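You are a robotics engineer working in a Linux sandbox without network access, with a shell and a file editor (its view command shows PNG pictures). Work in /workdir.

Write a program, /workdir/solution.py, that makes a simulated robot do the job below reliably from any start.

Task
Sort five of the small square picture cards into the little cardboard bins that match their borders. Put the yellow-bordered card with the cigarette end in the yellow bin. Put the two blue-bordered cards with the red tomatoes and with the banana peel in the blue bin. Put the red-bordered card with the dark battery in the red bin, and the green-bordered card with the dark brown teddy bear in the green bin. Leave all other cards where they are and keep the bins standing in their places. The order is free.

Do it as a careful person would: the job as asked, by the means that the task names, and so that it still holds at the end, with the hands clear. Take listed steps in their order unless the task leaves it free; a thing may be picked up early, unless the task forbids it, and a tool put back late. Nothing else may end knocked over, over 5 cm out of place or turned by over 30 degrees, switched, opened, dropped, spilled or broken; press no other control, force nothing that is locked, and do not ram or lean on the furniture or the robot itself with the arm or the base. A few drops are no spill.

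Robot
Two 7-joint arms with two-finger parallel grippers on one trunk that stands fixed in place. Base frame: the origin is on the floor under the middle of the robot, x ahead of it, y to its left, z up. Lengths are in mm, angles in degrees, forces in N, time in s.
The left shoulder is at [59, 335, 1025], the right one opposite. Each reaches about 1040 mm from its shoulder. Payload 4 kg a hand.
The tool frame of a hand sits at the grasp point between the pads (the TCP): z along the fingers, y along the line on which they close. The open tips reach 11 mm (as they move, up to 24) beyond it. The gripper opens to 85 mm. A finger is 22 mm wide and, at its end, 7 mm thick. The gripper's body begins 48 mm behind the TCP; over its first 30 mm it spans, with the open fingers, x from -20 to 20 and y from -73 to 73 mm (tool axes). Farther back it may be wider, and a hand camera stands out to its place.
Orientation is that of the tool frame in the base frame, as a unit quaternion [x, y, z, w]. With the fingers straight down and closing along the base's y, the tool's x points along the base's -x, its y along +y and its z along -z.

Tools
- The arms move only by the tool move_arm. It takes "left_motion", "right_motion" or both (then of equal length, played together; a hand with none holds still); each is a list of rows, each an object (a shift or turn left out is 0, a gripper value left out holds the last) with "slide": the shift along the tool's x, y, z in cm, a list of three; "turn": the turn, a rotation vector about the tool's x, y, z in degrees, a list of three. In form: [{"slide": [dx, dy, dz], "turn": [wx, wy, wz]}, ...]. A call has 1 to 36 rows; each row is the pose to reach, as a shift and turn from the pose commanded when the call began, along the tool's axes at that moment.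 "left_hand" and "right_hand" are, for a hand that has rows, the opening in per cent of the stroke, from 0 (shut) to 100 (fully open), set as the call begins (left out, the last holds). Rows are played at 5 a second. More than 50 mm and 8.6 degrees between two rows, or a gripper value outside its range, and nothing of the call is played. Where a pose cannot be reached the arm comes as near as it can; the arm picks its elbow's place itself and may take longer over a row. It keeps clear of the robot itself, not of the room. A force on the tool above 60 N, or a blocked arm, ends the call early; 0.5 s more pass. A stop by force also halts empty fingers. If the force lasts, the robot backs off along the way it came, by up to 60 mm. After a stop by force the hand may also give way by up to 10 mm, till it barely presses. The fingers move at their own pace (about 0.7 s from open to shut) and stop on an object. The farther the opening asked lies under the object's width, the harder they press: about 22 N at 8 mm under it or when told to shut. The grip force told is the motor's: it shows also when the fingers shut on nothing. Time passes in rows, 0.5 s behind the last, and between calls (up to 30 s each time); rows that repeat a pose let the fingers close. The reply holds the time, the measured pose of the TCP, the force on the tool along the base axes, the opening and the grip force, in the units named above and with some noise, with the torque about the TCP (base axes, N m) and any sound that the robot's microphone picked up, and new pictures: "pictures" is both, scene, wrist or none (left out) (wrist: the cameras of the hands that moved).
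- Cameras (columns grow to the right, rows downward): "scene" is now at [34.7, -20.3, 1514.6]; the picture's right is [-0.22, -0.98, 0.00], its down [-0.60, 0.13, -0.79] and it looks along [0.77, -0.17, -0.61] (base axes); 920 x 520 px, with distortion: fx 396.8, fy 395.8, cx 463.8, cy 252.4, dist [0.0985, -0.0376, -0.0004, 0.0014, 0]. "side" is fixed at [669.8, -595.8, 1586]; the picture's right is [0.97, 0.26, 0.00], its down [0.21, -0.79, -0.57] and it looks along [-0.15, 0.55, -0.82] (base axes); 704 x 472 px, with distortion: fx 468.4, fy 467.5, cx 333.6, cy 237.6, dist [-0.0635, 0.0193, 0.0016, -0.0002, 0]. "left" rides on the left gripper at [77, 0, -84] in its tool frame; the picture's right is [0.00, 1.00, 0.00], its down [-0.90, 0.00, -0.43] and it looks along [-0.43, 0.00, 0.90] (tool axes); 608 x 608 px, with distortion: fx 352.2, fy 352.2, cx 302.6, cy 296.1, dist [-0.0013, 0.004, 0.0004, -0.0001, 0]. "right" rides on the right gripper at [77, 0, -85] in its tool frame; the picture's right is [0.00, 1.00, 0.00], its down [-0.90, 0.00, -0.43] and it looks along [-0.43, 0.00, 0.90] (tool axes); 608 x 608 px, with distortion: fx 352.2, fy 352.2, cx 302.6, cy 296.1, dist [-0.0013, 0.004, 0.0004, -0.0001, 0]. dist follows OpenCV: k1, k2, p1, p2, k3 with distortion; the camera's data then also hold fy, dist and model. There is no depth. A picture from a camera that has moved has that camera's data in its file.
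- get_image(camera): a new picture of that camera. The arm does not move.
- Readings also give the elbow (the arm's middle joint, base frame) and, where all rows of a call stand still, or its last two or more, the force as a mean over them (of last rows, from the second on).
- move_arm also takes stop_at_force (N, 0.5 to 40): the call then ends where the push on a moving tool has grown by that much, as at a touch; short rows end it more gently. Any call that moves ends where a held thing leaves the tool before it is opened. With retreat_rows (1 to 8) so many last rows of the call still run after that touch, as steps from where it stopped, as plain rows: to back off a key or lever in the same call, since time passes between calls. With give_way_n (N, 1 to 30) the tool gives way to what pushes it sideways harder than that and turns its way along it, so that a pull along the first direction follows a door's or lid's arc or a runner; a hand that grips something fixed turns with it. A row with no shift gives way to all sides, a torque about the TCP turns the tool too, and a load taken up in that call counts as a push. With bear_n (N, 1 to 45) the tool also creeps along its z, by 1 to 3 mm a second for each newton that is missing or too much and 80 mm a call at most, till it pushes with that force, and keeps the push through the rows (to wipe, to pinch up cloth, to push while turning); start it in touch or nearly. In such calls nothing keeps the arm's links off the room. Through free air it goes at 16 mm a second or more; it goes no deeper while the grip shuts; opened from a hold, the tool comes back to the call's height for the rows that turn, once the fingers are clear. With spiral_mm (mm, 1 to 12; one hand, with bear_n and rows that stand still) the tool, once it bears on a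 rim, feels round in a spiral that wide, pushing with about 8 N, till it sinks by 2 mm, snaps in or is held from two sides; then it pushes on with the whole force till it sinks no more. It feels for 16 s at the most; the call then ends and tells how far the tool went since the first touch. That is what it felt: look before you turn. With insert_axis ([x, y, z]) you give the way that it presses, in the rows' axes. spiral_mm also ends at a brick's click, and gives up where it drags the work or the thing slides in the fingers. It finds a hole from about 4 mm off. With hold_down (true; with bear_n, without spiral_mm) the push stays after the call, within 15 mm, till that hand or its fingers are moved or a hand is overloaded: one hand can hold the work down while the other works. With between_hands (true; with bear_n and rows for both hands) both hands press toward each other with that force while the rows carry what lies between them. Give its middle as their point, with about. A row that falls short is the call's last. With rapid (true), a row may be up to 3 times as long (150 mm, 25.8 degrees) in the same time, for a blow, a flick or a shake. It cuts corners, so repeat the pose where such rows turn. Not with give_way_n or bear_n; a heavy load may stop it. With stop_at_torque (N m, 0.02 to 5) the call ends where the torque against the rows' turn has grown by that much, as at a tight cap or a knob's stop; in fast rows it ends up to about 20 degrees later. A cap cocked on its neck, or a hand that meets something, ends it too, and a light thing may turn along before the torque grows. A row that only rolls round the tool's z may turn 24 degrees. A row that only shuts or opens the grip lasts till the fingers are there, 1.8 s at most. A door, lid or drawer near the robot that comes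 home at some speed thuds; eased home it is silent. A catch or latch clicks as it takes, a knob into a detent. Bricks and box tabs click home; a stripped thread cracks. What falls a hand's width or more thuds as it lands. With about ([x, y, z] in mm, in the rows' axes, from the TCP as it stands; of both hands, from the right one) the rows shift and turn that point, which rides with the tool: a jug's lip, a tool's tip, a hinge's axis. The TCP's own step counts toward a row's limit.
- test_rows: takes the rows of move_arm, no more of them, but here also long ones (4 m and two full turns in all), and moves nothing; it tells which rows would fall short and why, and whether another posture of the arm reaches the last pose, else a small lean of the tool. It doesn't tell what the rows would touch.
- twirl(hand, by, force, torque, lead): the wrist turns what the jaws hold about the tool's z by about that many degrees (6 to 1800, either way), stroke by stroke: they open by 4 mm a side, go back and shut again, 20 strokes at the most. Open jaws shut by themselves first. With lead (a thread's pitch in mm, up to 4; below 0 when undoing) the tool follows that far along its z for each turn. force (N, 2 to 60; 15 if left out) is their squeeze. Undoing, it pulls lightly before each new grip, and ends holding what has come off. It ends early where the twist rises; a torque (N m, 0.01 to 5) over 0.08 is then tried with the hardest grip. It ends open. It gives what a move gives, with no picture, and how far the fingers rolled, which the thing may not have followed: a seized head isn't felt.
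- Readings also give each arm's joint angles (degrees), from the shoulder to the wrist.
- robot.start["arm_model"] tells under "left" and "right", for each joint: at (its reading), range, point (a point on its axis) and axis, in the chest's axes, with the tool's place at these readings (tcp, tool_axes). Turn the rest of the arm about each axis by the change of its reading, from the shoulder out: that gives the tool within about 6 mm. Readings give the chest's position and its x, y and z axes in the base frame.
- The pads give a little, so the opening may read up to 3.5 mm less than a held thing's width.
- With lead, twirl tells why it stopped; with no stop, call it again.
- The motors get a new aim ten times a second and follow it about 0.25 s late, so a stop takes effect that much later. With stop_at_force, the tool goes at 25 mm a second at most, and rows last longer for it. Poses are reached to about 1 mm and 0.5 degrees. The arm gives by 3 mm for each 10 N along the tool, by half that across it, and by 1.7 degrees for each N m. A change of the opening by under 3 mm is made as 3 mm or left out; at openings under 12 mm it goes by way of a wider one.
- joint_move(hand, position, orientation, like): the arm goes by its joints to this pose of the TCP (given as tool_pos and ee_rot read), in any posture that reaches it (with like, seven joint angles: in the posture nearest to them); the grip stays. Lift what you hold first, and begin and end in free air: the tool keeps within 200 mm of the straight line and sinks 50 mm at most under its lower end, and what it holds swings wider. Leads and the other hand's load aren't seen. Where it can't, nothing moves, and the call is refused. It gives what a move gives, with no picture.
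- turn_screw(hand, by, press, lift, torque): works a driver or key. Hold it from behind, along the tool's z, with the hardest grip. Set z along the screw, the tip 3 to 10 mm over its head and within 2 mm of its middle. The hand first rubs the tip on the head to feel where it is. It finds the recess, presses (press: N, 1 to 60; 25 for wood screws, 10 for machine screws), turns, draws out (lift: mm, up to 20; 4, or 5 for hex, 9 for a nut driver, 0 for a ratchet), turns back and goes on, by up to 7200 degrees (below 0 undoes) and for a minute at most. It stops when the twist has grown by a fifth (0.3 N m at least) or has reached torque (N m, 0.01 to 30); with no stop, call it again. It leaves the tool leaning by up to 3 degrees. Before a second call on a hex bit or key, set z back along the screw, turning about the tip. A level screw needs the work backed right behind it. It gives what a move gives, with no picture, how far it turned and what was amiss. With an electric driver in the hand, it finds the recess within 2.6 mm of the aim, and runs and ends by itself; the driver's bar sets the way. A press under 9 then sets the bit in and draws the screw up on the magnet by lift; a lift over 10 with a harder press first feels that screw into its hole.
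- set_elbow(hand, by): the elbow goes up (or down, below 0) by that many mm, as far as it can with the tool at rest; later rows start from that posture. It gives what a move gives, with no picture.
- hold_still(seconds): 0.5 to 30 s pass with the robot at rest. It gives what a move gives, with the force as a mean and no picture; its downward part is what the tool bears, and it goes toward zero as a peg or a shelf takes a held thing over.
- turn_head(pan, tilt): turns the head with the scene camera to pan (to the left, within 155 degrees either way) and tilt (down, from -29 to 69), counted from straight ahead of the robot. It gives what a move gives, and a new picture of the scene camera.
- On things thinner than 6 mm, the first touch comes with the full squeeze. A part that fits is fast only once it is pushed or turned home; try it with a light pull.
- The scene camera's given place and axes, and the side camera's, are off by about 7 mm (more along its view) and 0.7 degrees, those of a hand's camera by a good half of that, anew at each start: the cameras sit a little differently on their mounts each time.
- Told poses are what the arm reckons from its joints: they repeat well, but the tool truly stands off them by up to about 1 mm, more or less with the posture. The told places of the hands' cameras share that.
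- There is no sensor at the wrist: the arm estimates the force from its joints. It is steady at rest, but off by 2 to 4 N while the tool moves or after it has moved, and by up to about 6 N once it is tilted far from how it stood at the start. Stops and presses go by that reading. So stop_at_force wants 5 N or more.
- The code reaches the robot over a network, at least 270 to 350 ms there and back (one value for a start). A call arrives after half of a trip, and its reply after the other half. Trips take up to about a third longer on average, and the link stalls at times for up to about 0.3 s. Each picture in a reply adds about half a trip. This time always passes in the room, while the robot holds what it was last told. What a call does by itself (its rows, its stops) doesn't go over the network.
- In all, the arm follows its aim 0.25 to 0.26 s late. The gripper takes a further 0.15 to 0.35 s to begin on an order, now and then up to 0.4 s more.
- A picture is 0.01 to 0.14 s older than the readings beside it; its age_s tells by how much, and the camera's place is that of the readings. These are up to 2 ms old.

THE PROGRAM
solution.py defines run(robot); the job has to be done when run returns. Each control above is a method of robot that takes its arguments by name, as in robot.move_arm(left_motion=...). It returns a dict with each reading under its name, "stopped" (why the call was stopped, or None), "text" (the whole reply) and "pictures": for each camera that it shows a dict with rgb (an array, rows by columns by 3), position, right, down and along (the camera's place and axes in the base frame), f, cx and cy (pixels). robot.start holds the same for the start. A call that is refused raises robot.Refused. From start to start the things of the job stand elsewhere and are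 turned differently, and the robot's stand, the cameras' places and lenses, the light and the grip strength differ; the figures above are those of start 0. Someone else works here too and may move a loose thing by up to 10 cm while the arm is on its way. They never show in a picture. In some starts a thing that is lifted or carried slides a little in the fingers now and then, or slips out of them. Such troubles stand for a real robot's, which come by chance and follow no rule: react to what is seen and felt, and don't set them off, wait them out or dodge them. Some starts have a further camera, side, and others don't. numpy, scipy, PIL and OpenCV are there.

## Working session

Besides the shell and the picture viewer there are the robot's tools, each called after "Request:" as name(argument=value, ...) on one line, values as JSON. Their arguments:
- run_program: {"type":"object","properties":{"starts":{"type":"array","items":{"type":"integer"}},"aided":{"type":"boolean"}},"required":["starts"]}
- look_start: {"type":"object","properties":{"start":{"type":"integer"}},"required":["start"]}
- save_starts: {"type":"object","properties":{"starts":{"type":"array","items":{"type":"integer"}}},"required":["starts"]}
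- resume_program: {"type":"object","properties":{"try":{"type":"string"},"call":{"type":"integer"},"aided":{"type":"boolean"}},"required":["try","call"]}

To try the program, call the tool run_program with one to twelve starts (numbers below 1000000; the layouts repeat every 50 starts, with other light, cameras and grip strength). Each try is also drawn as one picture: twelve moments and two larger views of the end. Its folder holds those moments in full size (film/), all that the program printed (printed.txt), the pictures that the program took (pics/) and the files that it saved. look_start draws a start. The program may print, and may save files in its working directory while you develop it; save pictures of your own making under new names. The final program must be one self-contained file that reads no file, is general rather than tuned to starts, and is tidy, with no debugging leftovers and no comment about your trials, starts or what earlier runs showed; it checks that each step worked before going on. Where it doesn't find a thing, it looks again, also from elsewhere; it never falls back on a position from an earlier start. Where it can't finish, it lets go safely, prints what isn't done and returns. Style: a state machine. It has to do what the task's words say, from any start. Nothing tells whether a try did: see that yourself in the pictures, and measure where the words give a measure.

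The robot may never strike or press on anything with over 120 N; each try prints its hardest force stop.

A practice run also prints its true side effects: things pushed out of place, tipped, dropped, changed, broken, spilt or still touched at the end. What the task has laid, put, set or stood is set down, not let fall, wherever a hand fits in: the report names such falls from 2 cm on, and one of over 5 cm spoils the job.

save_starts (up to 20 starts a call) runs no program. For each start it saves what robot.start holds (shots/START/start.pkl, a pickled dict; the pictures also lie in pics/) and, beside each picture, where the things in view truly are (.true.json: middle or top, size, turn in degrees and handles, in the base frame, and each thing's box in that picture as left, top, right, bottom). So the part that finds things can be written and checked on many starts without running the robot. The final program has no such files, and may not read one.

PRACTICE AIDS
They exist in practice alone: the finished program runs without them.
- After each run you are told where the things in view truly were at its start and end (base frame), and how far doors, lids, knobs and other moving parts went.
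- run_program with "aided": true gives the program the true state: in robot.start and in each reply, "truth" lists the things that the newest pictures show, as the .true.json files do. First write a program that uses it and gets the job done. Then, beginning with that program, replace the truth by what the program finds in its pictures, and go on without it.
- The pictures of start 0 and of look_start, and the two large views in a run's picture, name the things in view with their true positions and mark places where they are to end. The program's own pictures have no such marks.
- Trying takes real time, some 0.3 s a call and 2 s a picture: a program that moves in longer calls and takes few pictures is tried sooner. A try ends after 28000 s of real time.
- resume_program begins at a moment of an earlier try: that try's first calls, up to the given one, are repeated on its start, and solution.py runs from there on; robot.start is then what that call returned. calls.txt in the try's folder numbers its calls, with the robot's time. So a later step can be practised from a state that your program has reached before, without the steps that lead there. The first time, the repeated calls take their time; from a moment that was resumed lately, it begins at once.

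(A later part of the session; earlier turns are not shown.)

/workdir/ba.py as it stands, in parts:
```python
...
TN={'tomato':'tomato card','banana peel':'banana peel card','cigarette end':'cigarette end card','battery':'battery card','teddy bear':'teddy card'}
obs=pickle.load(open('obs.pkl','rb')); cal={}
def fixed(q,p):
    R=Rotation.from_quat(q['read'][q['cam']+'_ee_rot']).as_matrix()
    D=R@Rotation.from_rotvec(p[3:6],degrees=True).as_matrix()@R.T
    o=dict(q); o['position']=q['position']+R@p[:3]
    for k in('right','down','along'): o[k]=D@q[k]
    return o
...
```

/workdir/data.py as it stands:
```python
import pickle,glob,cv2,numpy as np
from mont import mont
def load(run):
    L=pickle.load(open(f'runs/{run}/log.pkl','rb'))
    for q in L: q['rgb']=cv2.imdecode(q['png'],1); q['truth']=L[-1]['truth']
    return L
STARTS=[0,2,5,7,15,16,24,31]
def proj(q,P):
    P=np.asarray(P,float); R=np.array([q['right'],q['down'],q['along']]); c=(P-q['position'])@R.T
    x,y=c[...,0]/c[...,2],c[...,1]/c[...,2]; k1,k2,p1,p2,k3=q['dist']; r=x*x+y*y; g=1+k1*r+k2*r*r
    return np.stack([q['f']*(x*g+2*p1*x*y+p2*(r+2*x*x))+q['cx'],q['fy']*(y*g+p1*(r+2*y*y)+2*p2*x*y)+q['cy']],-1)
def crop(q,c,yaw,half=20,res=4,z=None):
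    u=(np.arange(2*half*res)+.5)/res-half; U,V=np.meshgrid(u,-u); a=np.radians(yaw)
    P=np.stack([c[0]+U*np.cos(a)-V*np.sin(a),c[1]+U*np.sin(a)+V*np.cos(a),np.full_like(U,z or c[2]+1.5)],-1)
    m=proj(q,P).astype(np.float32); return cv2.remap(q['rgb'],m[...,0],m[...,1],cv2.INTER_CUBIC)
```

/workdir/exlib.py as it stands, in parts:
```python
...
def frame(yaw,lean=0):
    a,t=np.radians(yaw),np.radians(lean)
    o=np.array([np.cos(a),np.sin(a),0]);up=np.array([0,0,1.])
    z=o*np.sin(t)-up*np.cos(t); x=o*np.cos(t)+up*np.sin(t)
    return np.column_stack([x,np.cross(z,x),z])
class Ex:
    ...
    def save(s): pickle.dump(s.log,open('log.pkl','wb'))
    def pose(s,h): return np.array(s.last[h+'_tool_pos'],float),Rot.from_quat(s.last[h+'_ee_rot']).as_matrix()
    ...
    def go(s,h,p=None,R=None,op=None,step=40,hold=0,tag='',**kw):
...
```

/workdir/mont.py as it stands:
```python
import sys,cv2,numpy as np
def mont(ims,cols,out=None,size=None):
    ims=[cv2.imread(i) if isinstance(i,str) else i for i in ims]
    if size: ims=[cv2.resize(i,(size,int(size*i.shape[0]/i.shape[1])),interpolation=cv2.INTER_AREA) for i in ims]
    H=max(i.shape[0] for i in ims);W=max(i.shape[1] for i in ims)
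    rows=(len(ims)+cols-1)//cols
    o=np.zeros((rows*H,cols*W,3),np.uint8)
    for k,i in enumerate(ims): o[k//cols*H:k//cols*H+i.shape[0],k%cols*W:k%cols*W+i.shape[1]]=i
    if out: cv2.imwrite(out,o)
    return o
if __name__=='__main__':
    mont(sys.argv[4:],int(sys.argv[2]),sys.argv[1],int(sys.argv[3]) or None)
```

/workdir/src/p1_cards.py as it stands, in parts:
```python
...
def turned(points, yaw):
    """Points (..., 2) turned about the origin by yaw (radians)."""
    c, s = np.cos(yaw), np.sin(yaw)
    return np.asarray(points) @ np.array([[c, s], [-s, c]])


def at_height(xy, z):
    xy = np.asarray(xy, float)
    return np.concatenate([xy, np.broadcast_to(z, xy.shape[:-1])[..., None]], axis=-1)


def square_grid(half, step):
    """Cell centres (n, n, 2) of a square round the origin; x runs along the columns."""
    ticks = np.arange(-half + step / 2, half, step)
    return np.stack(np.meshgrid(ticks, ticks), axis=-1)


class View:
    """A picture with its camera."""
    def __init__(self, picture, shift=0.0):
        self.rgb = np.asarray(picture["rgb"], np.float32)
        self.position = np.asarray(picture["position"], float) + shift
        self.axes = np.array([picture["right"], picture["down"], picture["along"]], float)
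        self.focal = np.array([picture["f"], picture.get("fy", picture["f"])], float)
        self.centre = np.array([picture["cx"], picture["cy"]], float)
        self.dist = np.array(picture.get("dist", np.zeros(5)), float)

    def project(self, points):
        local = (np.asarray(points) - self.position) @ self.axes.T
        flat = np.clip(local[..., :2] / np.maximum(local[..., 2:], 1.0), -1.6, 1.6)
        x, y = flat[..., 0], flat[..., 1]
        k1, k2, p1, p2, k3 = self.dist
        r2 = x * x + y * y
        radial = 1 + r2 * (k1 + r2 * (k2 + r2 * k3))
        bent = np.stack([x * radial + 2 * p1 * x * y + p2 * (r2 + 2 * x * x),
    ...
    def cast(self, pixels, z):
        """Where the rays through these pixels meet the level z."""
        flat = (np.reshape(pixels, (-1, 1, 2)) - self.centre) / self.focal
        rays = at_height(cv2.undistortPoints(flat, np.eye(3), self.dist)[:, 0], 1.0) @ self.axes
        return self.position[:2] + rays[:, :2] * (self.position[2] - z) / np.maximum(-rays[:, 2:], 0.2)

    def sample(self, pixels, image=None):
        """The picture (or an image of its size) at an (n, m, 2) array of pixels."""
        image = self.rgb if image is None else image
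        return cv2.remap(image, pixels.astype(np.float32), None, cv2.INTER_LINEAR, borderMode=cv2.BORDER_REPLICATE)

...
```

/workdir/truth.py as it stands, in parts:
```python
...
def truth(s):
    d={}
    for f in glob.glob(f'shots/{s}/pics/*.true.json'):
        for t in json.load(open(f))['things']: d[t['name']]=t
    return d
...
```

```bash
cd /workdir; cat > t3.py <<'E'
from ba import *
cal=pickle.load(open('cal.pkl','rb'))
def tip(w): return np.sqrt(57.5**2-(w/2-5.7)**2)-33.2
ims=[]
for s,h,tag,k in [(0,'left','start',0),(5,'right','survey',1),(7,'left','tomato card',0),(24,'right','teddy card',0)]:
    L=load(f'004_start{s}'); q=[q for q in L if q['cam']==h and q['tag']==tag][k]
    R=Rotation.from_quat(q['read'][h+'_ee_rot']).as_matrix(); p=np.array(q['read'][h+'_tool_pos']); w=q['read'][h+'_opening']
    f=fixed(q,cal[s,h])
    for sg in(-1,1):
        P=np.array([[x,sg*(w/2+y),tip(w)-z] for x in(-11,11) for y in(0,7.5) for z in(0,37.5)])
        px=proj(f,p+P@R.T); c=np.round(px[4]).astype(int)+[sg*25,45]
        im=cv2.resize(q['rgb'][c[1]-60:c[1]+60,c[0]-55:c[0]+55,::-1],None,fx=4,fy=4,interpolation=cv2.INTER_CUBIC)
        im=(255*(im/255)**.7).astype(np.uint8)
        pp=((px-c+[55,60]+.5)*4-.5).round().astype(int)
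        for a in range(8):
            for b in (1,2,4):
                if not a&b: cv2.line(im,tuple(pp[a]),tuple(pp[a|b]),(0,0,255),1)
        ims.append(im)
    print([(Rotation.from_quat(q['read'][h+'_ee_rot']).as_matrix().T@(q['position']-q['read'][h+'_tool_pos'])).round(1).tolist() for q in L if q['cam']==h][:8])
mont(ims,4,'v/a.png')
E
python t3.py
```

```text
[[75.6, -0.3, -84.9], [77.7, -0.2, -85.0], [77.8, -0.1, -85.0], [78.1, -0.3, -84.8], [78.2, 0.0, -84.7], [77.5, -1.0, -84.9], [78.4, 0.1, -84.9], [77.4, 1.3, -85.0]]
[[76.8, 0.5, -84.7], [77.2, -0.2, -84.7], [77.3, -0.5, -84.3], [77.0, -0.4, -84.5], [77.0, -0.5, -84.8], [76.5, -0.3, -84.4], [77.0, 0.2, -84.4], [77.3, 0.1, -84.4]]
[[77.6, 0.2, -85.1], [76.2, -0.2, -85.0], [76.1, -0.2, -85.0], [76.5, -0.3, -85.3], [76.3, 0.2, -85.5], [76.3, 0.4, -85.4], [76.5, 0.8, -85.4], [76.3, -0.1, -85.0]]
[[77.2, 0.2, -85.0], [76.4, -0.3, -85.0], [76.5, -0.1, -84.7], [76.7, -0.2, -85.0], [76.7, -0.1, -84.9], [76.3, -0.2, -84.8], [76.7, -0.6, -84.8], [76.9, -0.2, -85.0]]
```

View /workdir/v/a.png

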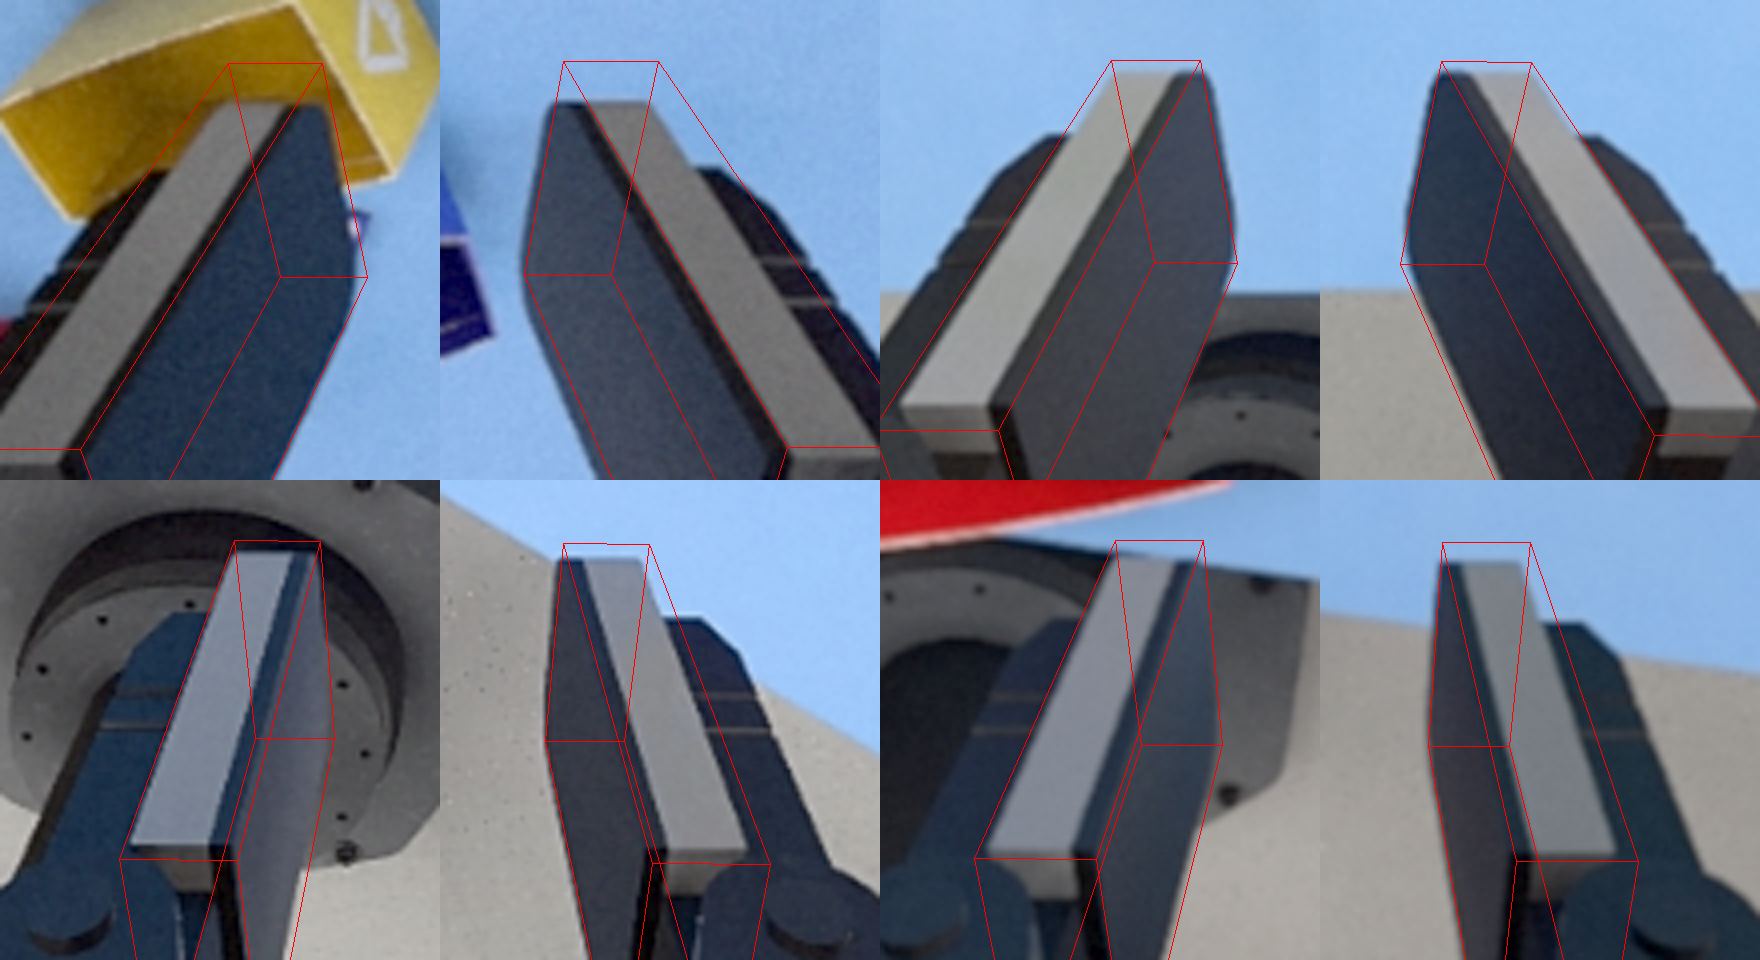

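```bash
cd /workdir; cat > src/p2_calib.py <<'E'


def tip_reach(opening):
    """How far the finger tips stand beyond the TCP at this opening; the fingers swing on an arc."""
    return np.sqrt(57.5 ** 2 - (opening / 2 - 5.7) ** 2) - 33.2


def pad_edges(opening):
    """The edges of both pads that the hand's camera sees: their ends (n, 2, 3) in the tool frame."""
    edges = np.array([[(11, 7.2, -4), (11, 7.2, -35)], [(11, 1.2, -4), (11, 1.2, -35)],
                      [(11, 1.8, -37.2), (11, 6.6, -37.2)], [(10.5, 0.5, -0.7), (10.5, 6.6, -0.7)],
                      [(8, 0, 0), (-8, 0, 0)], [(-11, 0, -4), (-11, 0, -35)]])
    edges = edges + (0, opening / 2, tip_reach(opening))
    return np.concatenate([edges, edges * (1, -1, 1)])


def camera_mount(pictures, tool_axes, told_mount, opening):
    """The hand camera's true place in the tool frame: the one that lays the pads' edges on those in the pictures."""
    view = View(pictures[-1])
    view.axes, view.position = view.axes @ tool_axes, np.zeros(3)
    edges = pad_edges(opening)
    points = edges[:, :1] + np.linspace(0, 1, 8)[:, None] * (edges[:, 1:] - edges[:, :1])
    run = np.diff(view.project(edges - told_mount), axis=1)[:, 0]
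    normals = turned(run / np.linalg.norm(run, axis=1, keepdims=True), np.pi / 2)
    grey = np.log(np.mean([picture["rgb"] for picture in pictures], axis=(0, 3), dtype=np.float32) + 20)
    mount = told_mount
    for step, count, blur in ((1.0, 14, 2.5), (0.2, 8, 1.0)):
        down, across = np.gradient(cv2.GaussianBlur(grey, (0, 0), blur))
        ticks = step * np.arange(-count, count + 1)
        trials = mount + np.stack(np.meshgrid(ticks, ticks, ticks), axis=-1).reshape(-1, 3)
        score = np.zeros(len(trials))
        for edge, normal in zip(points, normals):
            slope = (across * normal[0] + down * normal[1]).astype(np.float32)
            score += np.sqrt(np.abs(view.sample(view.project(edge - trials[:, None]), slope).mean(axis=1)))
        mount = trials[np.argmax(score)]
    return mount
E
cat > t4.py <<'E'
from ba import *
import time
exec(open('src/p2_calib.py').read())
cal=pickle.load(open('cal.pkl','rb')); mounts={}; ALL=[]
for (s,h),O in obs.items():
    L=load(f'004_start{s}'); S=[q for q in L if q['cam']==h and q['tag']=='survey']
    def RR(q): return Rotation.from_quat(q['read'][h+'_ee_rot']).as_matrix()
    def cm(S):
        q=S[-1]; R=RR(q); return camera_mount(S,R,R.T@(q['position']-q['read'][h+'_tool_pos']),q['read'][h+'_opening'])
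    t=time.time(); m=cm(S); t=time.time()-t; m1=cm(S[:1]); C=[q for q in L if q['cam']==h and 'card' in q['tag']]; m2=cm(C[:2]); mounts[s,h]=m
    E=[];ES=[]
    for i,n,px,yaw,l in O:
        q=L[i]; v=View(q); v.position=np.array(q['read'][h+'_tool_pos'])+RR(q)@m
        e=v.cast(px,762.7)[0]-q['truth'][TN[n]]['centre'][:2]
        if q['tag']==TN[n]: E.append((RR(q).T@np.append(e,0))[:2])
        if q['tag']=='survey': ES.append(np.linalg.norm(e))
    ba=np.mean([RR(q).T@(q['position']-q['read'][h+'_tool_pos']) for q in S],0)+cal[s,h][:3]
    ba=ba+np.cross(np.radians(cal[s,h][3:]),np.array([5,0,0])-ba)
    ALL.append(m-ba)
    print(s,h,(m-ba).round(1),(m1-m).round(1),(m2-m).round(1),np.round(E,1).tolist(),round(max(ES),1))
print(np.mean(ALL,0),np.std(ALL,0),t)
pickle.dump(mounts,open('mounts.pkl','wb'))
E
python t4.py
```

```text
0 right [ 0.3 -0.2  0.4] [ 0.3  0.1 -0.1] [0.2 0.3 1. ] [[0.0, -0.5], [0.0, -0.7], [-0.0, -0.3]] 2.7
0 left [-0.5 -0.1 -0.1] [-0.1  0.2 -0.1] [-0.1  0.2 -0.7] [[0.2, -0.3], [0.4, -0.4]] 2.2
2 right [ 1.2 -0.1 -0.8] [ 0.  -0.2 -0.1] [-0.2  0.2 -0. ] [[0.4, -1.4]] 4.4
2 left [-0.7  0.4  0.3] [0.4 0.1 0.3] [ 0.7  0.1 -0.5] [[0.3, 0.6], [0.4, 0.1], [0.7, 0.2], [0.2, 0.0]] 4.5
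5 right [-0.3 -0.3 -0.7] [ 0.   0.1 -0.1] [0.2 0.2 0.9] [[1.0, -0.1], [0.8, 0.7]] 5.6
5 left [ 0.2 -0.1  0.3] [-0.1  0.1  0.2] [0.4 0.2 0.2] [[0.3, -0.9], [-0.8, 0.4], [-0.6, 0.7]] 1.8
7 right [ 0.4  0.  -1. ] [ 0.2 -0.  -0.2] [0.1 0.  1.5] [[0.4, 0.5], [0.6, -0.4]] 3.1
7 left [-0.7  0.1 -0.4] [0.  0.1 0.1] [ 0.6 -0.1 -0.5] [[-0.5, 0.8], [-1.9, 0.7], [-0.1, 1.3]] 3.0
15 right [-0.   0.3  0.9] [ 0.3 -0.1 -0.4] [-0.1 -0.2  0.8] [[1.2, 2.0], [1.1, 2.1], [0.1, 1.5]] 6.0
15 left [-1.8  0.7 -1.7] [-0.2  0.2 -0. ] [ 0.6  0.1 -1. ] [[-0.1, 0.0], [-0.1, -0.2]] 2.0
16 right [-0.5  0.3  0.1] [0.1 0.1 0.2] [ 0.6 -0.2 -0.5] [[-0.8, -0.1], [-0.1, 0.3]] 3.3
16 left [ 0.4  0.2 -0.4] [-0.   0.2 -0.1] [ 0.2  0.1 -0.4] [[0.5, 0.4], [-0.0, -0.0], [-0.3, 0.4]] 2.7
24 right [ 0.1  0.3 -0.2] [-0.1 -0.  -0.3] [ 0.2 -0.1  0.9] [[-0.9, -0.6], [-0.3, -0.7]] 2.3
24 left [ 0.2 -0.9  0.5] [ 0.4  0.2 -0.1] [ 0.   0.1 -0.5] [[0.8, -1.5], [0.2, -0.7], [0.4, -1.0]] 3.9
31 right [-0.  -0.4 -1.2] [0.  0.  0.1] [ 0.1  0.  -0.3] [[-0.4, 0.3], [-0.0, 0.5]] 2.8
31 left [0.4 0.3 0.2] [-0.  -0.2 -0. ] [ 0.2 -0.  -0.2] [[-0.3, 0.0], [-0.8, -0.5], [-0.8, -0.7]] 2.2
[-0.08970133  0.03946592 -0.23861032] [0.65557829 0.38343273 0.68098001] 0.32112979888916016
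```

```bash
cd /workdir; cat > t5.py <<'E'
from ba import *
cal=pickle.load(open('cal.pkl','rb'))
B={'yellow':'yellow other-waste bin','blue':'blue kitchen waste bin','red':'red hazardous waste bin','green':'green recycling bin'}
acc={}
for s in STARTS:
    for q in load(f'004_start{s}'):
        if q['cam'] not in('left','right'): continue
        f=fixed(q,cal[s,q['cam']])
        for c,n in B.items():
            t=q['truth'][n]; p=proj(f,t['centre'])
            if q['tag']==n: acc.setdefault((0,c),[]).append(crop(f,t['centre'],t['yaw'],half=55,res=4,z=810))
            if 70<p[0]<540 and 70<p[1]<290:
                im=crop(f,t['centre'],t['yaw'],half=55,res=4,z=760.3).astype(float); r,g,b=im.transpose(2,0,1)+1
                tab=(g/b>.58)&(g/b<.9)&(r/b<.7)
                acc.setdefault((1,c),[]).append(np.dstack([tab*255]*3))
ims=[]
for k in (0,1):
  for c in B:
    im=np.mean(acc[k,c],0)
    if k: im=255*(im/255)**.4
    im=im.astype(np.uint8)[...,::-1].copy()
    for g in range(-50,51,10):
        for h in range(-50,51,10): cv2.drawMarker(im,(220+4*g,220+4*h),(255,0,255) if k else (255,255,255),cv2.MARKER_CROSS,5)
    ims.append(im[:,60:380])
mont(ims,4,'v/a.png')
E
python t5.py
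```

```text
(no output)
```

View /workdir/v/a.png

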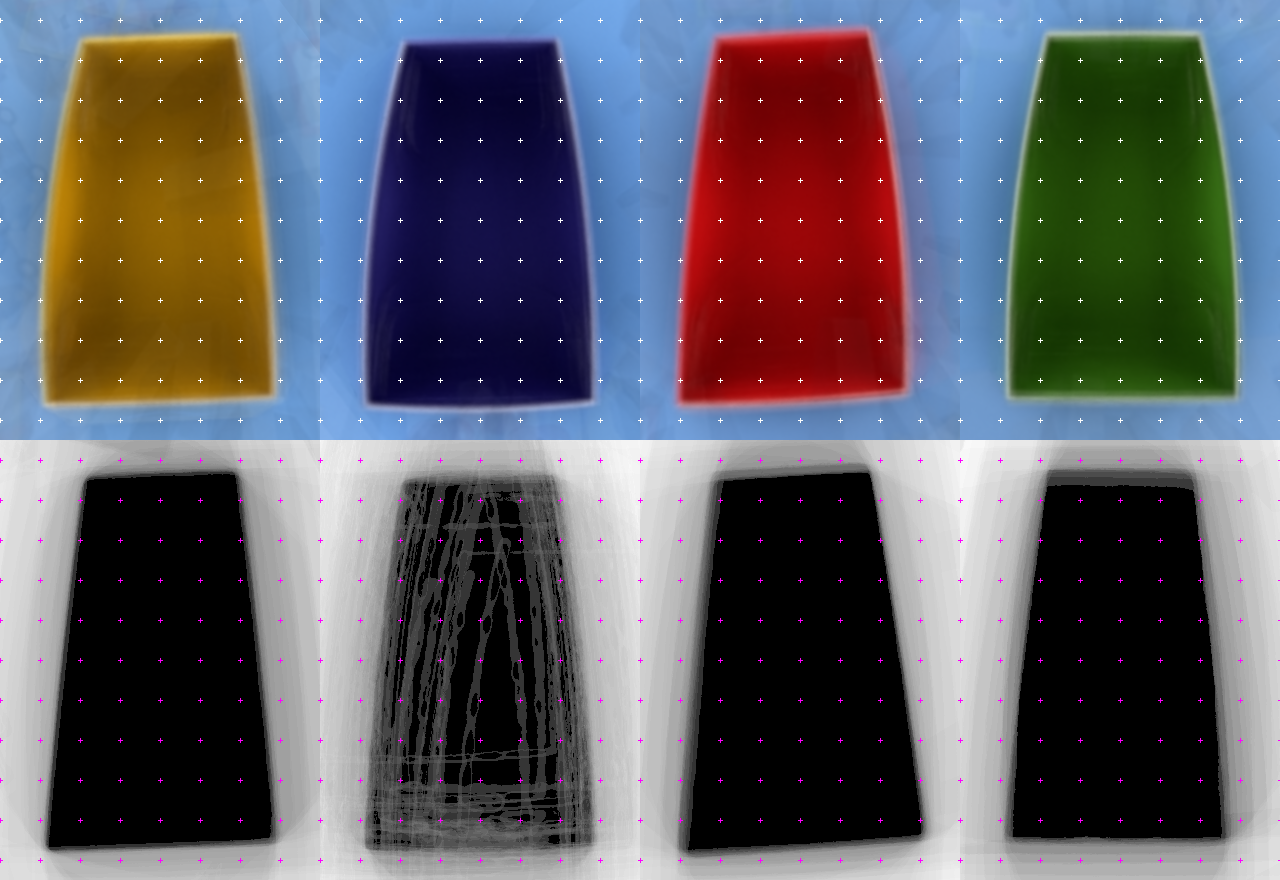

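```bash
cd /workdir; cat exlib.py - > solution.py <<'E'
import sys
def run(robot):
    e=Ex(robot); so=sys.stdout; sys.stdout=open('log.txt','w')
    try: work(e)
    finally: e.save(); sys.stdout.close(); sys.stdout=so
def tip(w): return np.sqrt(57.5**2-(w/2-5.7)**2)-33.2
def work(e):
    for h,sg in (('left',1),('right',-1)):
        e.go(h,[520,sg*300,1100],frame(-90*sg),tag='turn')
    e.go('right',[520,-300,1100],frame(0),tag='turn')
    h='left'
    e.go(h,[600,100,950],frame(-90,50),op=30,tag='pose')
    e.go(h,[600,-40,900],frame(-90,85),tag='pose')
    e.go('right',[520,-30,1060],frame(0),pictures='wrist',tag='gripper_x')
    p,R=e.pose(h)
    e.go(h,None,R@Rot.from_rotvec([0,0,-np.pi/2]).as_matrix(),tag='roll')
    e.go('right',pictures='wrist',tag='gripper_y')
    e.go('right',[550,-400,1100],frame(0),tag='park')
    e.go(h,[580,300,950],frame(0,0),op=40,tag='back')
    for lean in (0,10,20,30,40):
        R=frame(0,lean); a=np.radians(lean); low=tip(40)*np.cos(a)+11*np.sin(a)
        e.go(h,[600,400,760+low+10],R,tag='pre')
        e.go(h,[600,400,760+low-8],R,step=2,stop_at_force=6,tag='touch')
        print('LEAN',lean,e.pose(h)[0][2]-low)
        e.go(h,[600,400,820],R,tag='up')
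    n='tomato card'
    for lean,op in ((0,0),(20,25),(35,25)):
        c=e.truth[n]; x,y,_=c['centre']; yaw=(c['yaw']+45)%90-45
        R=frame(yaw,lean); off=R@np.array([-11*min(1,lean/12),0,tip(40)]); g=np.array([x,y,760])-off
        e.go(h,g+[0,0,60],R,op=40,tag='hover')
        e.go(h,g+[0,0,10],R,tag='pre')
        e.go(h,g-[0,0,8],R,step=2,stop_at_force=6,tag='touch')
        e.go(h,op=op,hold=4,tag='grip')
        e.go(h,g+[0,0,70],R,step=15,pictures='wrist',tag='held')
        print(e.truth[n])
        e.go(h,g+[0,100,70],R,step=45,tag='shake')
        e.go(h,g+[0,0,70],R,step=45,pictures='wrist',tag='held')
        print(e.truth[n])
        if lean==35: break
        e.go(h,g+[0,0,3],R,step=15,tag='down')
        e.go(h,op=40,hold=4,pictures='wrist',tag='let')
    e.go(h,[600,100,950],frame(-90,50),tag='pose')
    e.go(h,[600,-40,900],frame(-90,85),tag='pose')
    p,R=e.pose(h)
    e.go(h,None,R@Rot.from_rotvec([0,0,-np.pi/2]).as_matrix(),tag='roll')
    e.go(h,None,R@Rot.from_rotvec([0,0,-np.pi*.99]).as_matrix(),tag='roll')
    e.go('right',[520,-160,980],frame(0),pictures='wrist',tag='back')
    print(e.truth[n])
E
```

```text
(no output)
```

Request:
run_program(starts=[0], aided=true)

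```text
start 0: the program ran to its end; ended at 116 s after 55 calls; force stops 0; side effects: card tomato is still touched; picture: runs/005_start0/film.png
truly, at the start (base frame, mm): cigarette end card middle [552.0, -166.0, 761.0], turned -10.0 degrees; yellow other-waste bin middle [651.0, 29.0, 785.0], turned -165.0 degrees; tomato card middle [590.0, 199.0, 761.0], turned 94.0 degrees; blue kitchen waste bin middle [721.0, 289.0, 785.0], turned 19.0 degrees; battery card middle [634.0, -169.0, 761.0], turned -68.0 degrees; red hazardous waste bin middle [793.0, -98.0, 785.0], turned -179.0 degrees; teddy card middle [746.0, -354.0, 761.0], turned 92.0 degrees; green recycling bin middle [722.0, -215.0, 785.0], turned -172.0 degrees; banana peel card middle [729.0, 31.0, 761.0], turned -23.0 degrees
truly, at the end (base frame, mm): cigarette end card middle [552.0, -166.0, 761.0], turned -10.0 degrees; yellow other-waste bin middle [651.0, 29.0, 785.0], turned -165.0 degrees; tomato card middle [600.0, -63.0, 908.0], turned 180.0 degrees; blue kitchen waste bin middle [721.0, 289.0, 785.0], turned 19.0 degrees; battery card middle [634.0, -169.0, 761.0], turned -68.0 degrees; red hazardous waste bin middle [793.0, -98.0, 785.0], turned -179.0 degrees; teddy card middle [746.0, -354.0, 761.0], turned 92.0 degrees; green recycling bin middle [722.0, -215.0, 785.0], turned -172.0 degrees; banana peel card middle [729.0, 31.0, 761.0], turned -23.0 degrees; light bulb card middle [890.0, -215.0, 762.0], turned -57.0 degrees; cracked cup card middle [925.0, -145.0, 762.0], turned -89.0 degrees; bottle card middle [935.0, -285.0, 762.0], turned -119.0 degrees; toothbrush card middle [985.0, -205.0, 762.0], turned -99.0 degrees
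```

```bash
cd /workdir; grep -E '^(LEAN|touch|grip|held|\{)' runs/005_start0/log.txt | sed -E 's/ T \[[^]]*\]//; s/(open [0-9.]+ [0-9.]+) .*/\1/' | cut -c1-150; python - <<'E'
from data import *
exec(open('src/p1_cards.py').read()); exec(open('src/p2_calib.py').read())
mounts=pickle.load(open('mounts.pkl','rb'))
L=load('005_start0'); ims=[]
def P(q,h): return np.array(q['read'][h+'_tool_pos']),Rotation.from_quat(q['read'][h+'_ee_rot']).as_matrix()
for q in L:
    if q['tag'].startswith('gripper'):
        v=View(q); p,R=P(q,'right'); v.position=p+R@mounts[0,'right']; p,R=P(q,'left'); print(R.T@(v.position-p))
        a,b=np.meshgrid(np.arange(-120,120,1/3),np.arange(-170,40,1/3))
        pts=np.stack([a*0,a,b],-1) if q['tag'][-1]=='x' else np.stack([a,a*0,b],-1)
        im=(255*(v.sample(v.project(p+pts@R.T))/255)**.55).astype(np.uint8)[...,::-1].copy()
        for g in range(-120,120,20):
            for h in range(-160,40,20): cv2.drawMarker(im,(3*(g+120),3*(h+170)),(0,0,255) if g*h==0 else (0,255,255),cv2.MARKER_CROSS,5)
        ims.append(im)
H=[q['rgb'][230:440,200:410,::-1] for q in L if q['tag']=='held'][1::2]
b=[q for q in L if q['tag']=='back'][0]; c=proj(b,[600,-63,908]).astype(int)
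H.append(b['rgb'][max(0,c[1]-105):c[1]+105,max(0,c[0]-105):c[0]+105,::-1])
ims.append(mont(H,2))
mont(ims,3,'v/a.png'); cv2.imwrite('v/a.png',cv2.imread('v/a.png')[:,:1860])
E
```

```text
gripper_x 15.9 [520.2, -28.5, 1059.5] F [1.9, -2.2, 0.3] open 85.1 0.1
gripper_y 20.5 [519.9, -29.3, 1059.7] F [1.1, -3.0, 0.1] open 85.1 0.1
touch 32.2 [599.7, 399.7, 782.6] F [0.0, -1.6, 2.8] open 40.5 0.2
LEAN 0 760.106553347813
touch 38.6 [600.0, 400.7, 784.1] F [1.5, -1.7, 2.7] open 40.5 0.1
LEAN 10 760.0381493906235
touch 43.4 [599.5, 399.9, 784.7] F [0.3, -1.3, 1.7] open 40.5 0.0
LEAN 20 759.800852588316
touch 48.1 [600.0, 400.4, 784.9] F [-0.5, 0.3, 1.1] open 40.5 0.3
LEAN 30 759.920103780536
touch 53.0 [599.7, 400.2, 784.2] F [0.7, -1.0, 1.9] open 40.5 0.0
LEAN 40 759.8983564789471
touch 60.5 [590.0, 198.7, 782.2] F [-0.2, -2.5, 2.7] open 40.5 0.3
grip 62.7 [590.1, 198.5, 783.6] F [-0.7, -0.8, 3.0] open 29.9 22.0
held 65.2 [589.6, 198.1, 850.9] F [0.5, -0.2, -0.6] open 29.9 21.6
{'name': 'tomato card', 'centre': [589.0, 198.0, 829.0], 'size': [30.0, 30.0, 3.0], 'yaw': 95.0, 'tilt': 0, 'foot_top_z': [828.0, 831.0]}
held 68.2 [590.7, 200.2, 851.1] F [0.7, -0.3, -0.2] open 29.9 21.6
{'name': 'tomato card', 'centre': [590.0, 200.0, 829.0], 'size': [30.0, 30.0, 3.0], 'yaw': 94.0, 'tilt': 0, 'foot_top_z': [827.0, 831.0]}
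touch 78.0 [593.0, 198.0, 784.8] F [-0.5, -0.6, 2.3] open 40.0 0.0
grip 80.2 [593.1, 197.9, 785.8] F [0.1, -1.4, 3.5] open 29.9 10.7
held 82.0 [591.9, 198.4, 853.7] F [1.8, -1.8, -2.2] open 29.9 10.8
{'name': 'tomato card', 'centre': [589.0, 198.0, 830.0], 'size': [30.0, 30.0, 3.0], 'yaw': 93.0, 'tilt': 0, 'foot_top_z': [828.0, 831.0]}
held 85.1 [592.9, 198.5, 855.0] F [0.3, -1.2, 0.7] open 29.9 10.4
{'name': 'tomato card', 'centre': [590.0, 198.0, 831.0], 'size': [30.0, 30.0, 3.0], 'yaw': 93.0, 'tilt': 0, 'foot_top_z': [829.0, 832.0]}
touch 94.4 [585.3, 197.4, 784.6] F [1.2, 0.2, 2.8] open 40.5 0.1
grip 96.8 [585.3, 197.2, 785.4] F [1.3, -0.2, 3.7] open 29.9 10.5
held 98.6 [584.8, 198.1, 854.0] F [-0.4, -0.2, -1.8] open 29.9 10.8
{'name': 'tomato card', 'centre': [588.0, 198.0, 830.0], 'size': [30.0, 30.0, 3.0], 'yaw': 93.0, 'tilt': 0, 'foot_top_z': [828.0, 832.0]}
held 101.6 [585.3, 197.2, 854.3] F [1.7, 1.6, -1.1] open 29.9 10.8
{'name': 'tomato card', 'centre': [589.0, 197.0, 830.0], 'size': [30.0, 30.0, 3.0], 'yaw': 93.0, 'tilt': 0, 'foot_top_z': [829.0, 832.0]}
{'name': 'tomato card', 'centre': [600.0, -63.0, 908.0], 'size': [30.0, 30.0, 3.0], 'yaw': 180.0, 'tilt': 120, 'foot_top_z': [894.0, 923.0]}
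[238.95235214   3.20717719 -39.60647688]
[ -3.56617937 239.53728635 -38.854114  ]
```

View /workdir/v/a.png

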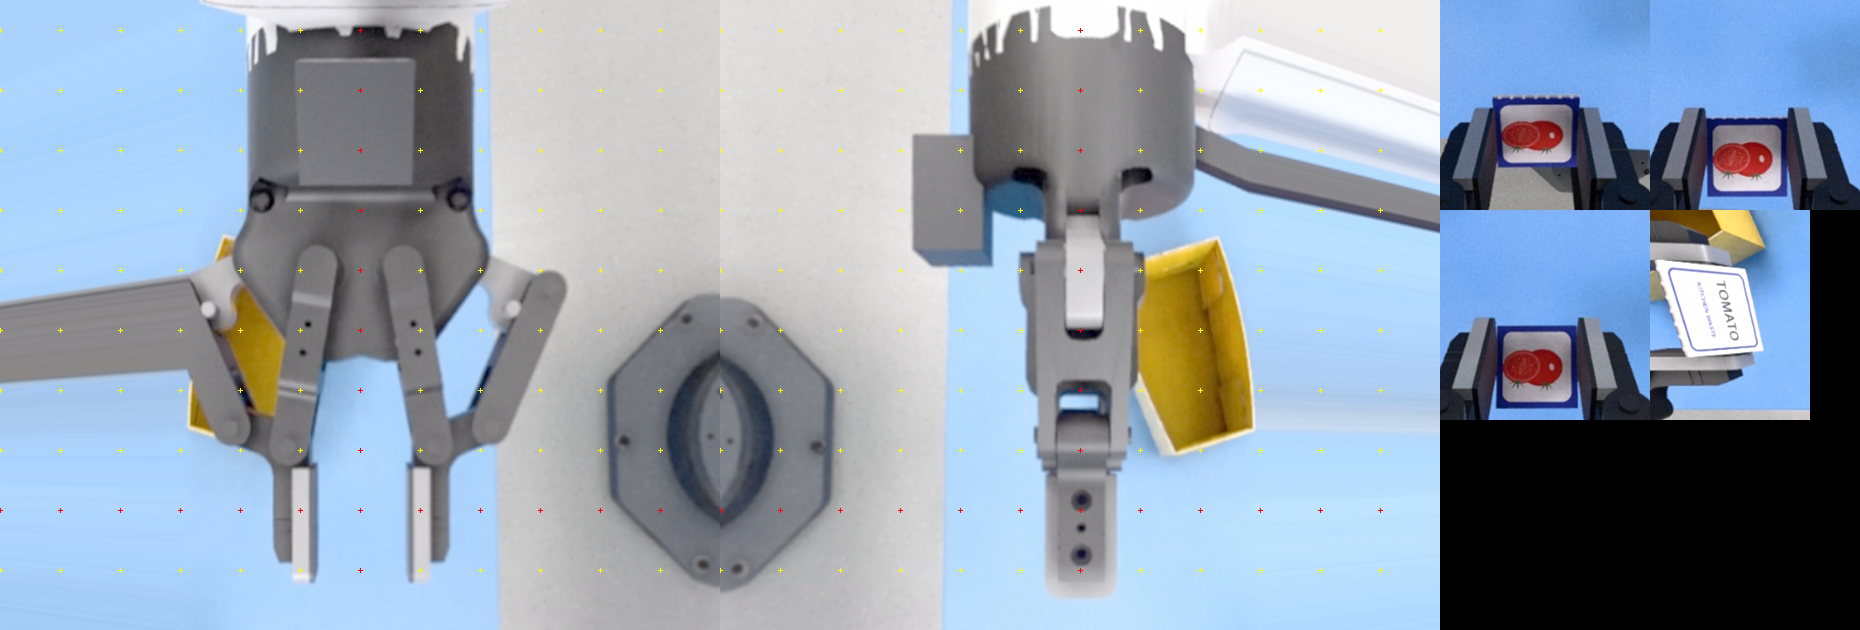

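```bash
cd /workdir; cat > src/p3_bins.py <<'E'


@lru_cache(maxsize=None)
def gripper_parts(opening):
    """The hand as tapered boxes (n, 2, 2, 2, 3) in the tool frame: pads, finger links, palm, body and camera."""
    gap, tip = opening / 2, tip_reach(opening)
    finger = [[(-11, 11, gap, gap + 7.5, tip), (-11, 11, gap, gap + 7.5, tip - 37.5)],
              [(-7.5, 7.5, gap + 7.5, gap + 14, tip - 6.5), (-7.5, 7.5, gap + 7.5, gap + 14.5, tip - 40)],
              [(-7.5, 7.5, gap + 7.5, gap + 14.5, tip - 40), (-7.5, 7.5, gap + 7.5, gap + 27, tip - 45)],
              [(-13, 13, gap + 3, gap + 12, tip - 39), (-15, 15, gap, gap + 12, tip - 58)],
              [(-17, 17, gap, gap + 12, tip - 58), (-20, 20, 7, 20, -80)],
              [(-13, 13, gap + 21, gap + 31, tip - 45), (-16, 16, gap / 2 + 35, gap / 2 + 58, tip - 94)]]
    mirrored = [[(x0, x1, -y1, -y0, z) for x0, x1, y0, y1, z in part] for part in finger]
    body = [[(-16, 16, -20, 20, -48), (-20, 20, -45, 45, -100)],
            [(-38, 38, -38, 38, -100), (-40, 92, -46, 46, -135)],
            [(-56, -32, -20, 20, -80), (-56, -32, -20, 20, -120)],
            [(62, 100, -16, 16, -76), (62, 112, -16, 16, -115)]]
    return np.array([[[[(x, y, z) for x in (x0, x1)] for y in (y0, y1)] for x0, x1, y0, y1, z in part]
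                     for part in finger + mirrored + body], float)


def box_edges(box, spacing):
    """Points along the twelve edges of a box given by its corners (2, 2, 2, 3)."""
    ends = np.concatenate([np.moveaxis(box, axis, 2).reshape(4, 2, 3) for axis in range(3)])
    points = [np.linspace(a, b, int(np.linalg.norm(b - a) / spacing) + 2) for a, b in ends]
    return np.unique(np.concatenate(points).round(2), axis=0)


@lru_cache(maxsize=None)
def gripper_points(opening):
    """Points on the hand's edges in the tool frame, closest together near the finger tips."""
    return np.concatenate([box_edges(part, 4 if part[..., 2].max() > -30 else 12) for part in gripper_parts(opening)])


BIN_HEIGHT = 50.0
BIN_HALF_LENGTH = 45.2
BIN_HALF_WIDTHS = (27.6, 18.4)
BIN_BULGE = 3.3


def rim_outline():
    """Points on the inner edge of a bin's rim with their outward normals; the bin narrows toward its +y."""
    wide, narrow = BIN_HALF_WIDTHS
    t = np.linspace(-0.92, 0.92, 16)
    side = np.column_stack([(wide + narrow - (wide - narrow) * t) / 2 + BIN_BULGE * (1 - t * t), BIN_HALF_LENGTH * t])
    outward = turned(np.gradient(side, axis=0), -np.pi / 2)
    across = np.linspace(-0.8, 0.8, 8)
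    points = [side, side * (-1, 1), at_height(narrow * across[:, None], BIN_HALF_LENGTH),
              at_height(wide * across[:, None], -BIN_HALF_LENGTH)]
    normals = np.concatenate([outward, outward * (-1, 1), np.tile((0, 1), (8, 1)), np.tile((0, -1), (8, 1))])
    return np.concatenate(points), normals / np.linalg.norm(normals, axis=1, keepdims=True)


RIM, RIM_NORMALS = rim_outline()


@dataclass
class Bin:
    xy: np.ndarray
    yaw: float

    def walls(self):
        """The four walls as outward normals (4, 2) and distances from the bin's middle."""
        wide, narrow = BIN_HALF_WIDTHS
        slant = np.arctan2(wide - narrow, 2 * BIN_HALF_LENGTH)
        normals = [(np.cos(slant), np.sin(slant)), (-np.cos(slant), np.sin(slant)), (0, 1), (0, -1)]
        side = (wide + narrow) / 2 * np.cos(slant)
        return turned(normals, self.yaw), np.array([side, side, BIN_HALF_LENGTH, BIN_HALF_LENGTH])


def lining(rgb, colour):
    """Where pixels have the deep colour of that bin's inside."""
    r, g, b = np.moveaxis(rgb, -1, 0)
    if colour == "yellow":
        return (r > 40) & (g > 0.45 * r) & (g < 1.1 * r) & (b < 0.45 * r)
    if colour == "red":
        return (r > 35) & (g < 0.4 * r) & (b < 0.45 * r)
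    if colour == "green":
        return (g > 20) & (r < 0.85 * g) & (b < 0.7 * g)
    return (b > 15) & (r < 0.7 * b) & (g < 0.58 * b)


def rim_edge(view, place, z, colour):
    """For each point of the rim: how far outward of it the lining ends, whether it does, and whether it's in view."""
    offsets = np.arange(-8, 5.1, 0.5)
    across = RIM[:, None] + offsets[:, None] * RIM_NORMALS[:, None]
    pixels = view.project(at_height(place.xy + turned(across, place.yaw), z))
    rgb = view.sample(pixels)
    pale = np.sqrt(rgb.min(axis=-1) + 10)
    rise = pale[:, 10:] - pale[:, 6:-4]
    step, points = rise.argmax(axis=1), np.arange(len(RIM))
    visible = view.sample(pixels, view.clear)[:, 8:20].all(axis=1)
    found = visible & (rise[points, step] > 0.9) & lining(rgb[points, step + 2], colour)
    return offsets[step + 8], found, visible


def rim_agreement(view, place, z, colour):
    """The share of the rim that is in view, and the share of that which lies where place says."""
    shift, found, visible = rim_edge(view, place, z, colour)
    return visible.mean(), (found & (np.abs(shift) < 2.6)).sum() / max(visible.sum(), 1)


def fit_rim(view, place, z, colour):
    """The bin's place moved so that its rim lies on the edge seen."""
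    for tolerance in (2.0, 1.0, 1.0):
        shift, found, _ = rim_edge(view, place, z, colour)
        leverage = RIM[:, 0] * RIM_NORMALS[:, 1] - RIM[:, 1] * RIM_NORMALS[:, 0]
        slopes = np.column_stack([turned(RIM_NORMALS, place.yaw), leverage])
        weighted = slopes.T * found / (1 + (shift / tolerance) ** 2)
        change = np.linalg.solve(weighted @ slopes + np.diag([0.3, 0.3, 100]), weighted @ shift)
        place = Bin(place.xy + change[:2], place.yaw + change[2])
    return place


def search_rim(view, centre, z, colour):
    """The place within 40 mm of centre at which most of the rim has lining inside it and a pale line on it."""
    step, reach = 1.5, 27
    ground = centre + square_grid(70.5 * step, step)
    pixels = view.project(at_height(ground, z))
    rgb = view.sample(pixels)
    pale, inside = np.sqrt(rgb.min(axis=-1) + 10), lining(rgb, colour) * view.sample(pixels, view.clear)

    @lru_cache(maxsize=None)
    def edges(dx, dy):
        behind = np.roll([pale, inside], (dy, dx), axis=(1, 2))
        return behind[1] * np.clip((pale - behind[0]) / 3, 0, 1)

    best, place = -1.0, None
    for yaw in np.radians(np.arange(0, 360, 4)):
        cells = np.round(turned(RIM, yaw) / step).astype(int) + len(ground) // 2
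        inward = np.round(2 * turned(RIM_NORMALS, yaw)).astype(int)
        votes = sum(edges(*way)[y - reach:y + reach + 1, x - reach:x + reach + 1]
                    for (x, y), way in zip(cells.tolist(), inward.tolist()))
        if votes.max() > best:
            row, column = np.unravel_index(votes.argmax(), votes.shape)
            best, place = votes.max(), Bin(centre + step * (np.array([column, row]) - reach), yaw)
    return place


def find_bin(view, z, colour):
    """The bin of that colour with its rim on the level z, if most of it is in view."""
    patch = (lining(cv2.blur(view.rgb, (3, 3)), colour) * view.clear).astype(np.uint8)
    patch = cv2.morphologyEx(patch, cv2.MORPH_OPEN, np.ones((3, 3), np.uint8))
    outlines = cv2.findContours(patch, cv2.RETR_EXTERNAL, cv2.CHAIN_APPROX_SIMPLE)[0]
    best, result = 0.0, None
    for outline in sorted(outlines, key=cv2.contourArea)[-3:]:
        shape = cv2.moments(view.cast(cv2.convexHull(outline), z).astype(np.float32))
        if not 1200 < shape["m00"] < 12000:
            continue
        centre = np.array([shape["m10"], shape["m01"]]) / shape["m00"]
        place = fit_rim(view, search_rim(view, centre, z, colour), z, colour)
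        visible, agreeing = rim_agreement(view, place, z, colour)
        DBG.append((place,visible,agreeing))
        if agreeing > 0.8 and visible * agreeing > max(best, 0.62):
            best, result = visible * agreeing, place
    return result
E
python - <<'E'
s=open('/workdir/src/p1_cards.py').read()
s=s.replace('''np.zeros(5)), float)
''','''np.zeros(5)), float)
        self.clear = np.pad(np.ones(np.subtract(self.rgb.shape[:2], 2), np.uint8), 1)

    def cover(self, corners):
        """Marks the part of the picture that a convex thing with these corners hides."""
        hull = cv2.convexHull(self.project(corners.reshape(-1, 3)).astype(np.int32))
        cv2.fillConvexPoly(self.clear, hull, 0)
        cv2.polylines(self.clear, [hull], True, 0, 7)
''')
open('/workdir/src/p1_cards.py','w').write(s)
E
cat > t6.py <<'E'
from data import *
import time
for f in ('p1_cards','p2_calib','p3_bins'): exec(open(f'src/{f}.py').read())
mounts=pickle.load(open('mounts.pkl','rb'))
B={'yellow':'yellow other-waste bin','blue':'blue kitchen waste bin','red':'red hazardous waste bin','green':'green recycling bin'}
res={};neg=[];t0=time.time();n=0
for s in STARTS:
    for i,q in enumerate(load(f'004_start{s}')):
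        h=q['cam']
        if h not in('left','right'): continue
        R=Rotation.from_quat(q['read'][h+'_ee_rot']).as_matrix(); p=np.array(q['read'][h+'_tool_pos'])
        v=View(q); v.position=p+R@mounts[s,h]; n+=1
        for part in gripper_parts(round(q['read'][h+'_opening']))[:13]: v.cover(p+part@R.T)
        if s==0 and i==16: cv2.imwrite('v/a.png',(q['rgb'][...,::-1]*.8+50*(1-v.clear[...,None])*np.array([0,0,1])).astype(np.uint8)[300:])
        for c in B:
            DBG=[]; b=find_bin(v,810,c); t=q['truth'][B[c]]; T=Bin(np.array(t['centre'][:2]),np.radians(t['yaw']))
            vis,ag=rim_agreement(v,T,810,c)
            for pl,a1,a2 in DBG:
                if np.linalg.norm(pl.xy-T.xy)>9 or abs((np.degrees(pl.yaw-T.yaw)+180)%360-180)>8: neg.append((round(a1*a2,2),round(a2,2),s,i,c,round(np.linalg.norm(pl.xy-T.xy))))
            if b: res.setdefault((c,q['tag']==B[c]),[]).append([*turned(b.xy-T.xy,-T.yaw),(np.degrees(b.yaw-T.yaw)+180)%360-180,rim_agreement(v,b,810,c)[1]])
            elif vis>.8: print('miss',s,i,q['tag'],c,vis,[(round(a,2),round(b,2)) for _,a,b in DBG])
print((time.time()-t0)/n)
for k in sorted(res): r=np.array(res[k]); print(k,len(r),r.mean(0).round(2),r.min(0).round(1),r.max(0).round(1))
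print([tuple(map(str,x)) for x in sorted(neg)[-8:]])
E
python t6.py
```

```text
miss 0 1 start red 1.0 [(np.float64(1.0), np.float64(0.73))]
0.06902567990176328
('blue', False) 50 [-0.11 -1.3   0.09  0.99] [-3.4 -4.3 -1.   0.9] [3.  3.4 1.4 1. ]
('blue', True) 24 [-0.24 -1.21  0.    0.97] [-1.3 -2.5 -0.7  0.9] [ 0.8 -0.2  0.6  1. ]
('green', False) 44 [ 0.63  0.21 -0.13  0.99] [-1.7 -5.3 -0.8  0.9] [8.6 4.2 0.8 1. ]
('green', True) 24 [ 0.71  0.75 -0.21  0.99] [-0.1 -1.6 -0.9  1. ] [2.4 2.8 0.5 1. ]
('red', False) 60 [-1.57 -0.36  0.05  0.99] [-6.1 -8.5 -1.   0.8] [2.4 3.7 1.  1. ]
('red', True) 24 [-1.57  0.35  0.06  0.99] [-3.1 -1.5 -0.6  1. ] [0.5 1.8 1.  1. ]
('yellow', False) 59 [-0.1  -0.47  0.06  0.99] [-3.3 -3.8 -1.   1. ] [3.9 3.5 1.  1. ]
('yellow', True) 24 [-0.61 -0.03  0.08  1.  ] [-2.1 -1.3 -0.7  1. ] [1.2 2.1 0.9 1. ]
[('0.48', '0.62', '0', '1', 'yellow', '40'), ('0.5', '0.57', '31', '1', 'blue', '52'), ('0.5', '0.8', '7', '17', 'yellow', '3'), ('0.5', '1.0', '5', '14', 'blue', '351'), ('0.54', '0.81', '7', '22', 'yellow', '34'), ('0.54', '1.0', '7', '23', 'yellow', '3'), ('0.67', '0.67', '0', '7', 'red', '29'), ('0.88', '0.88', '15', '1', 'green', '10')]
```

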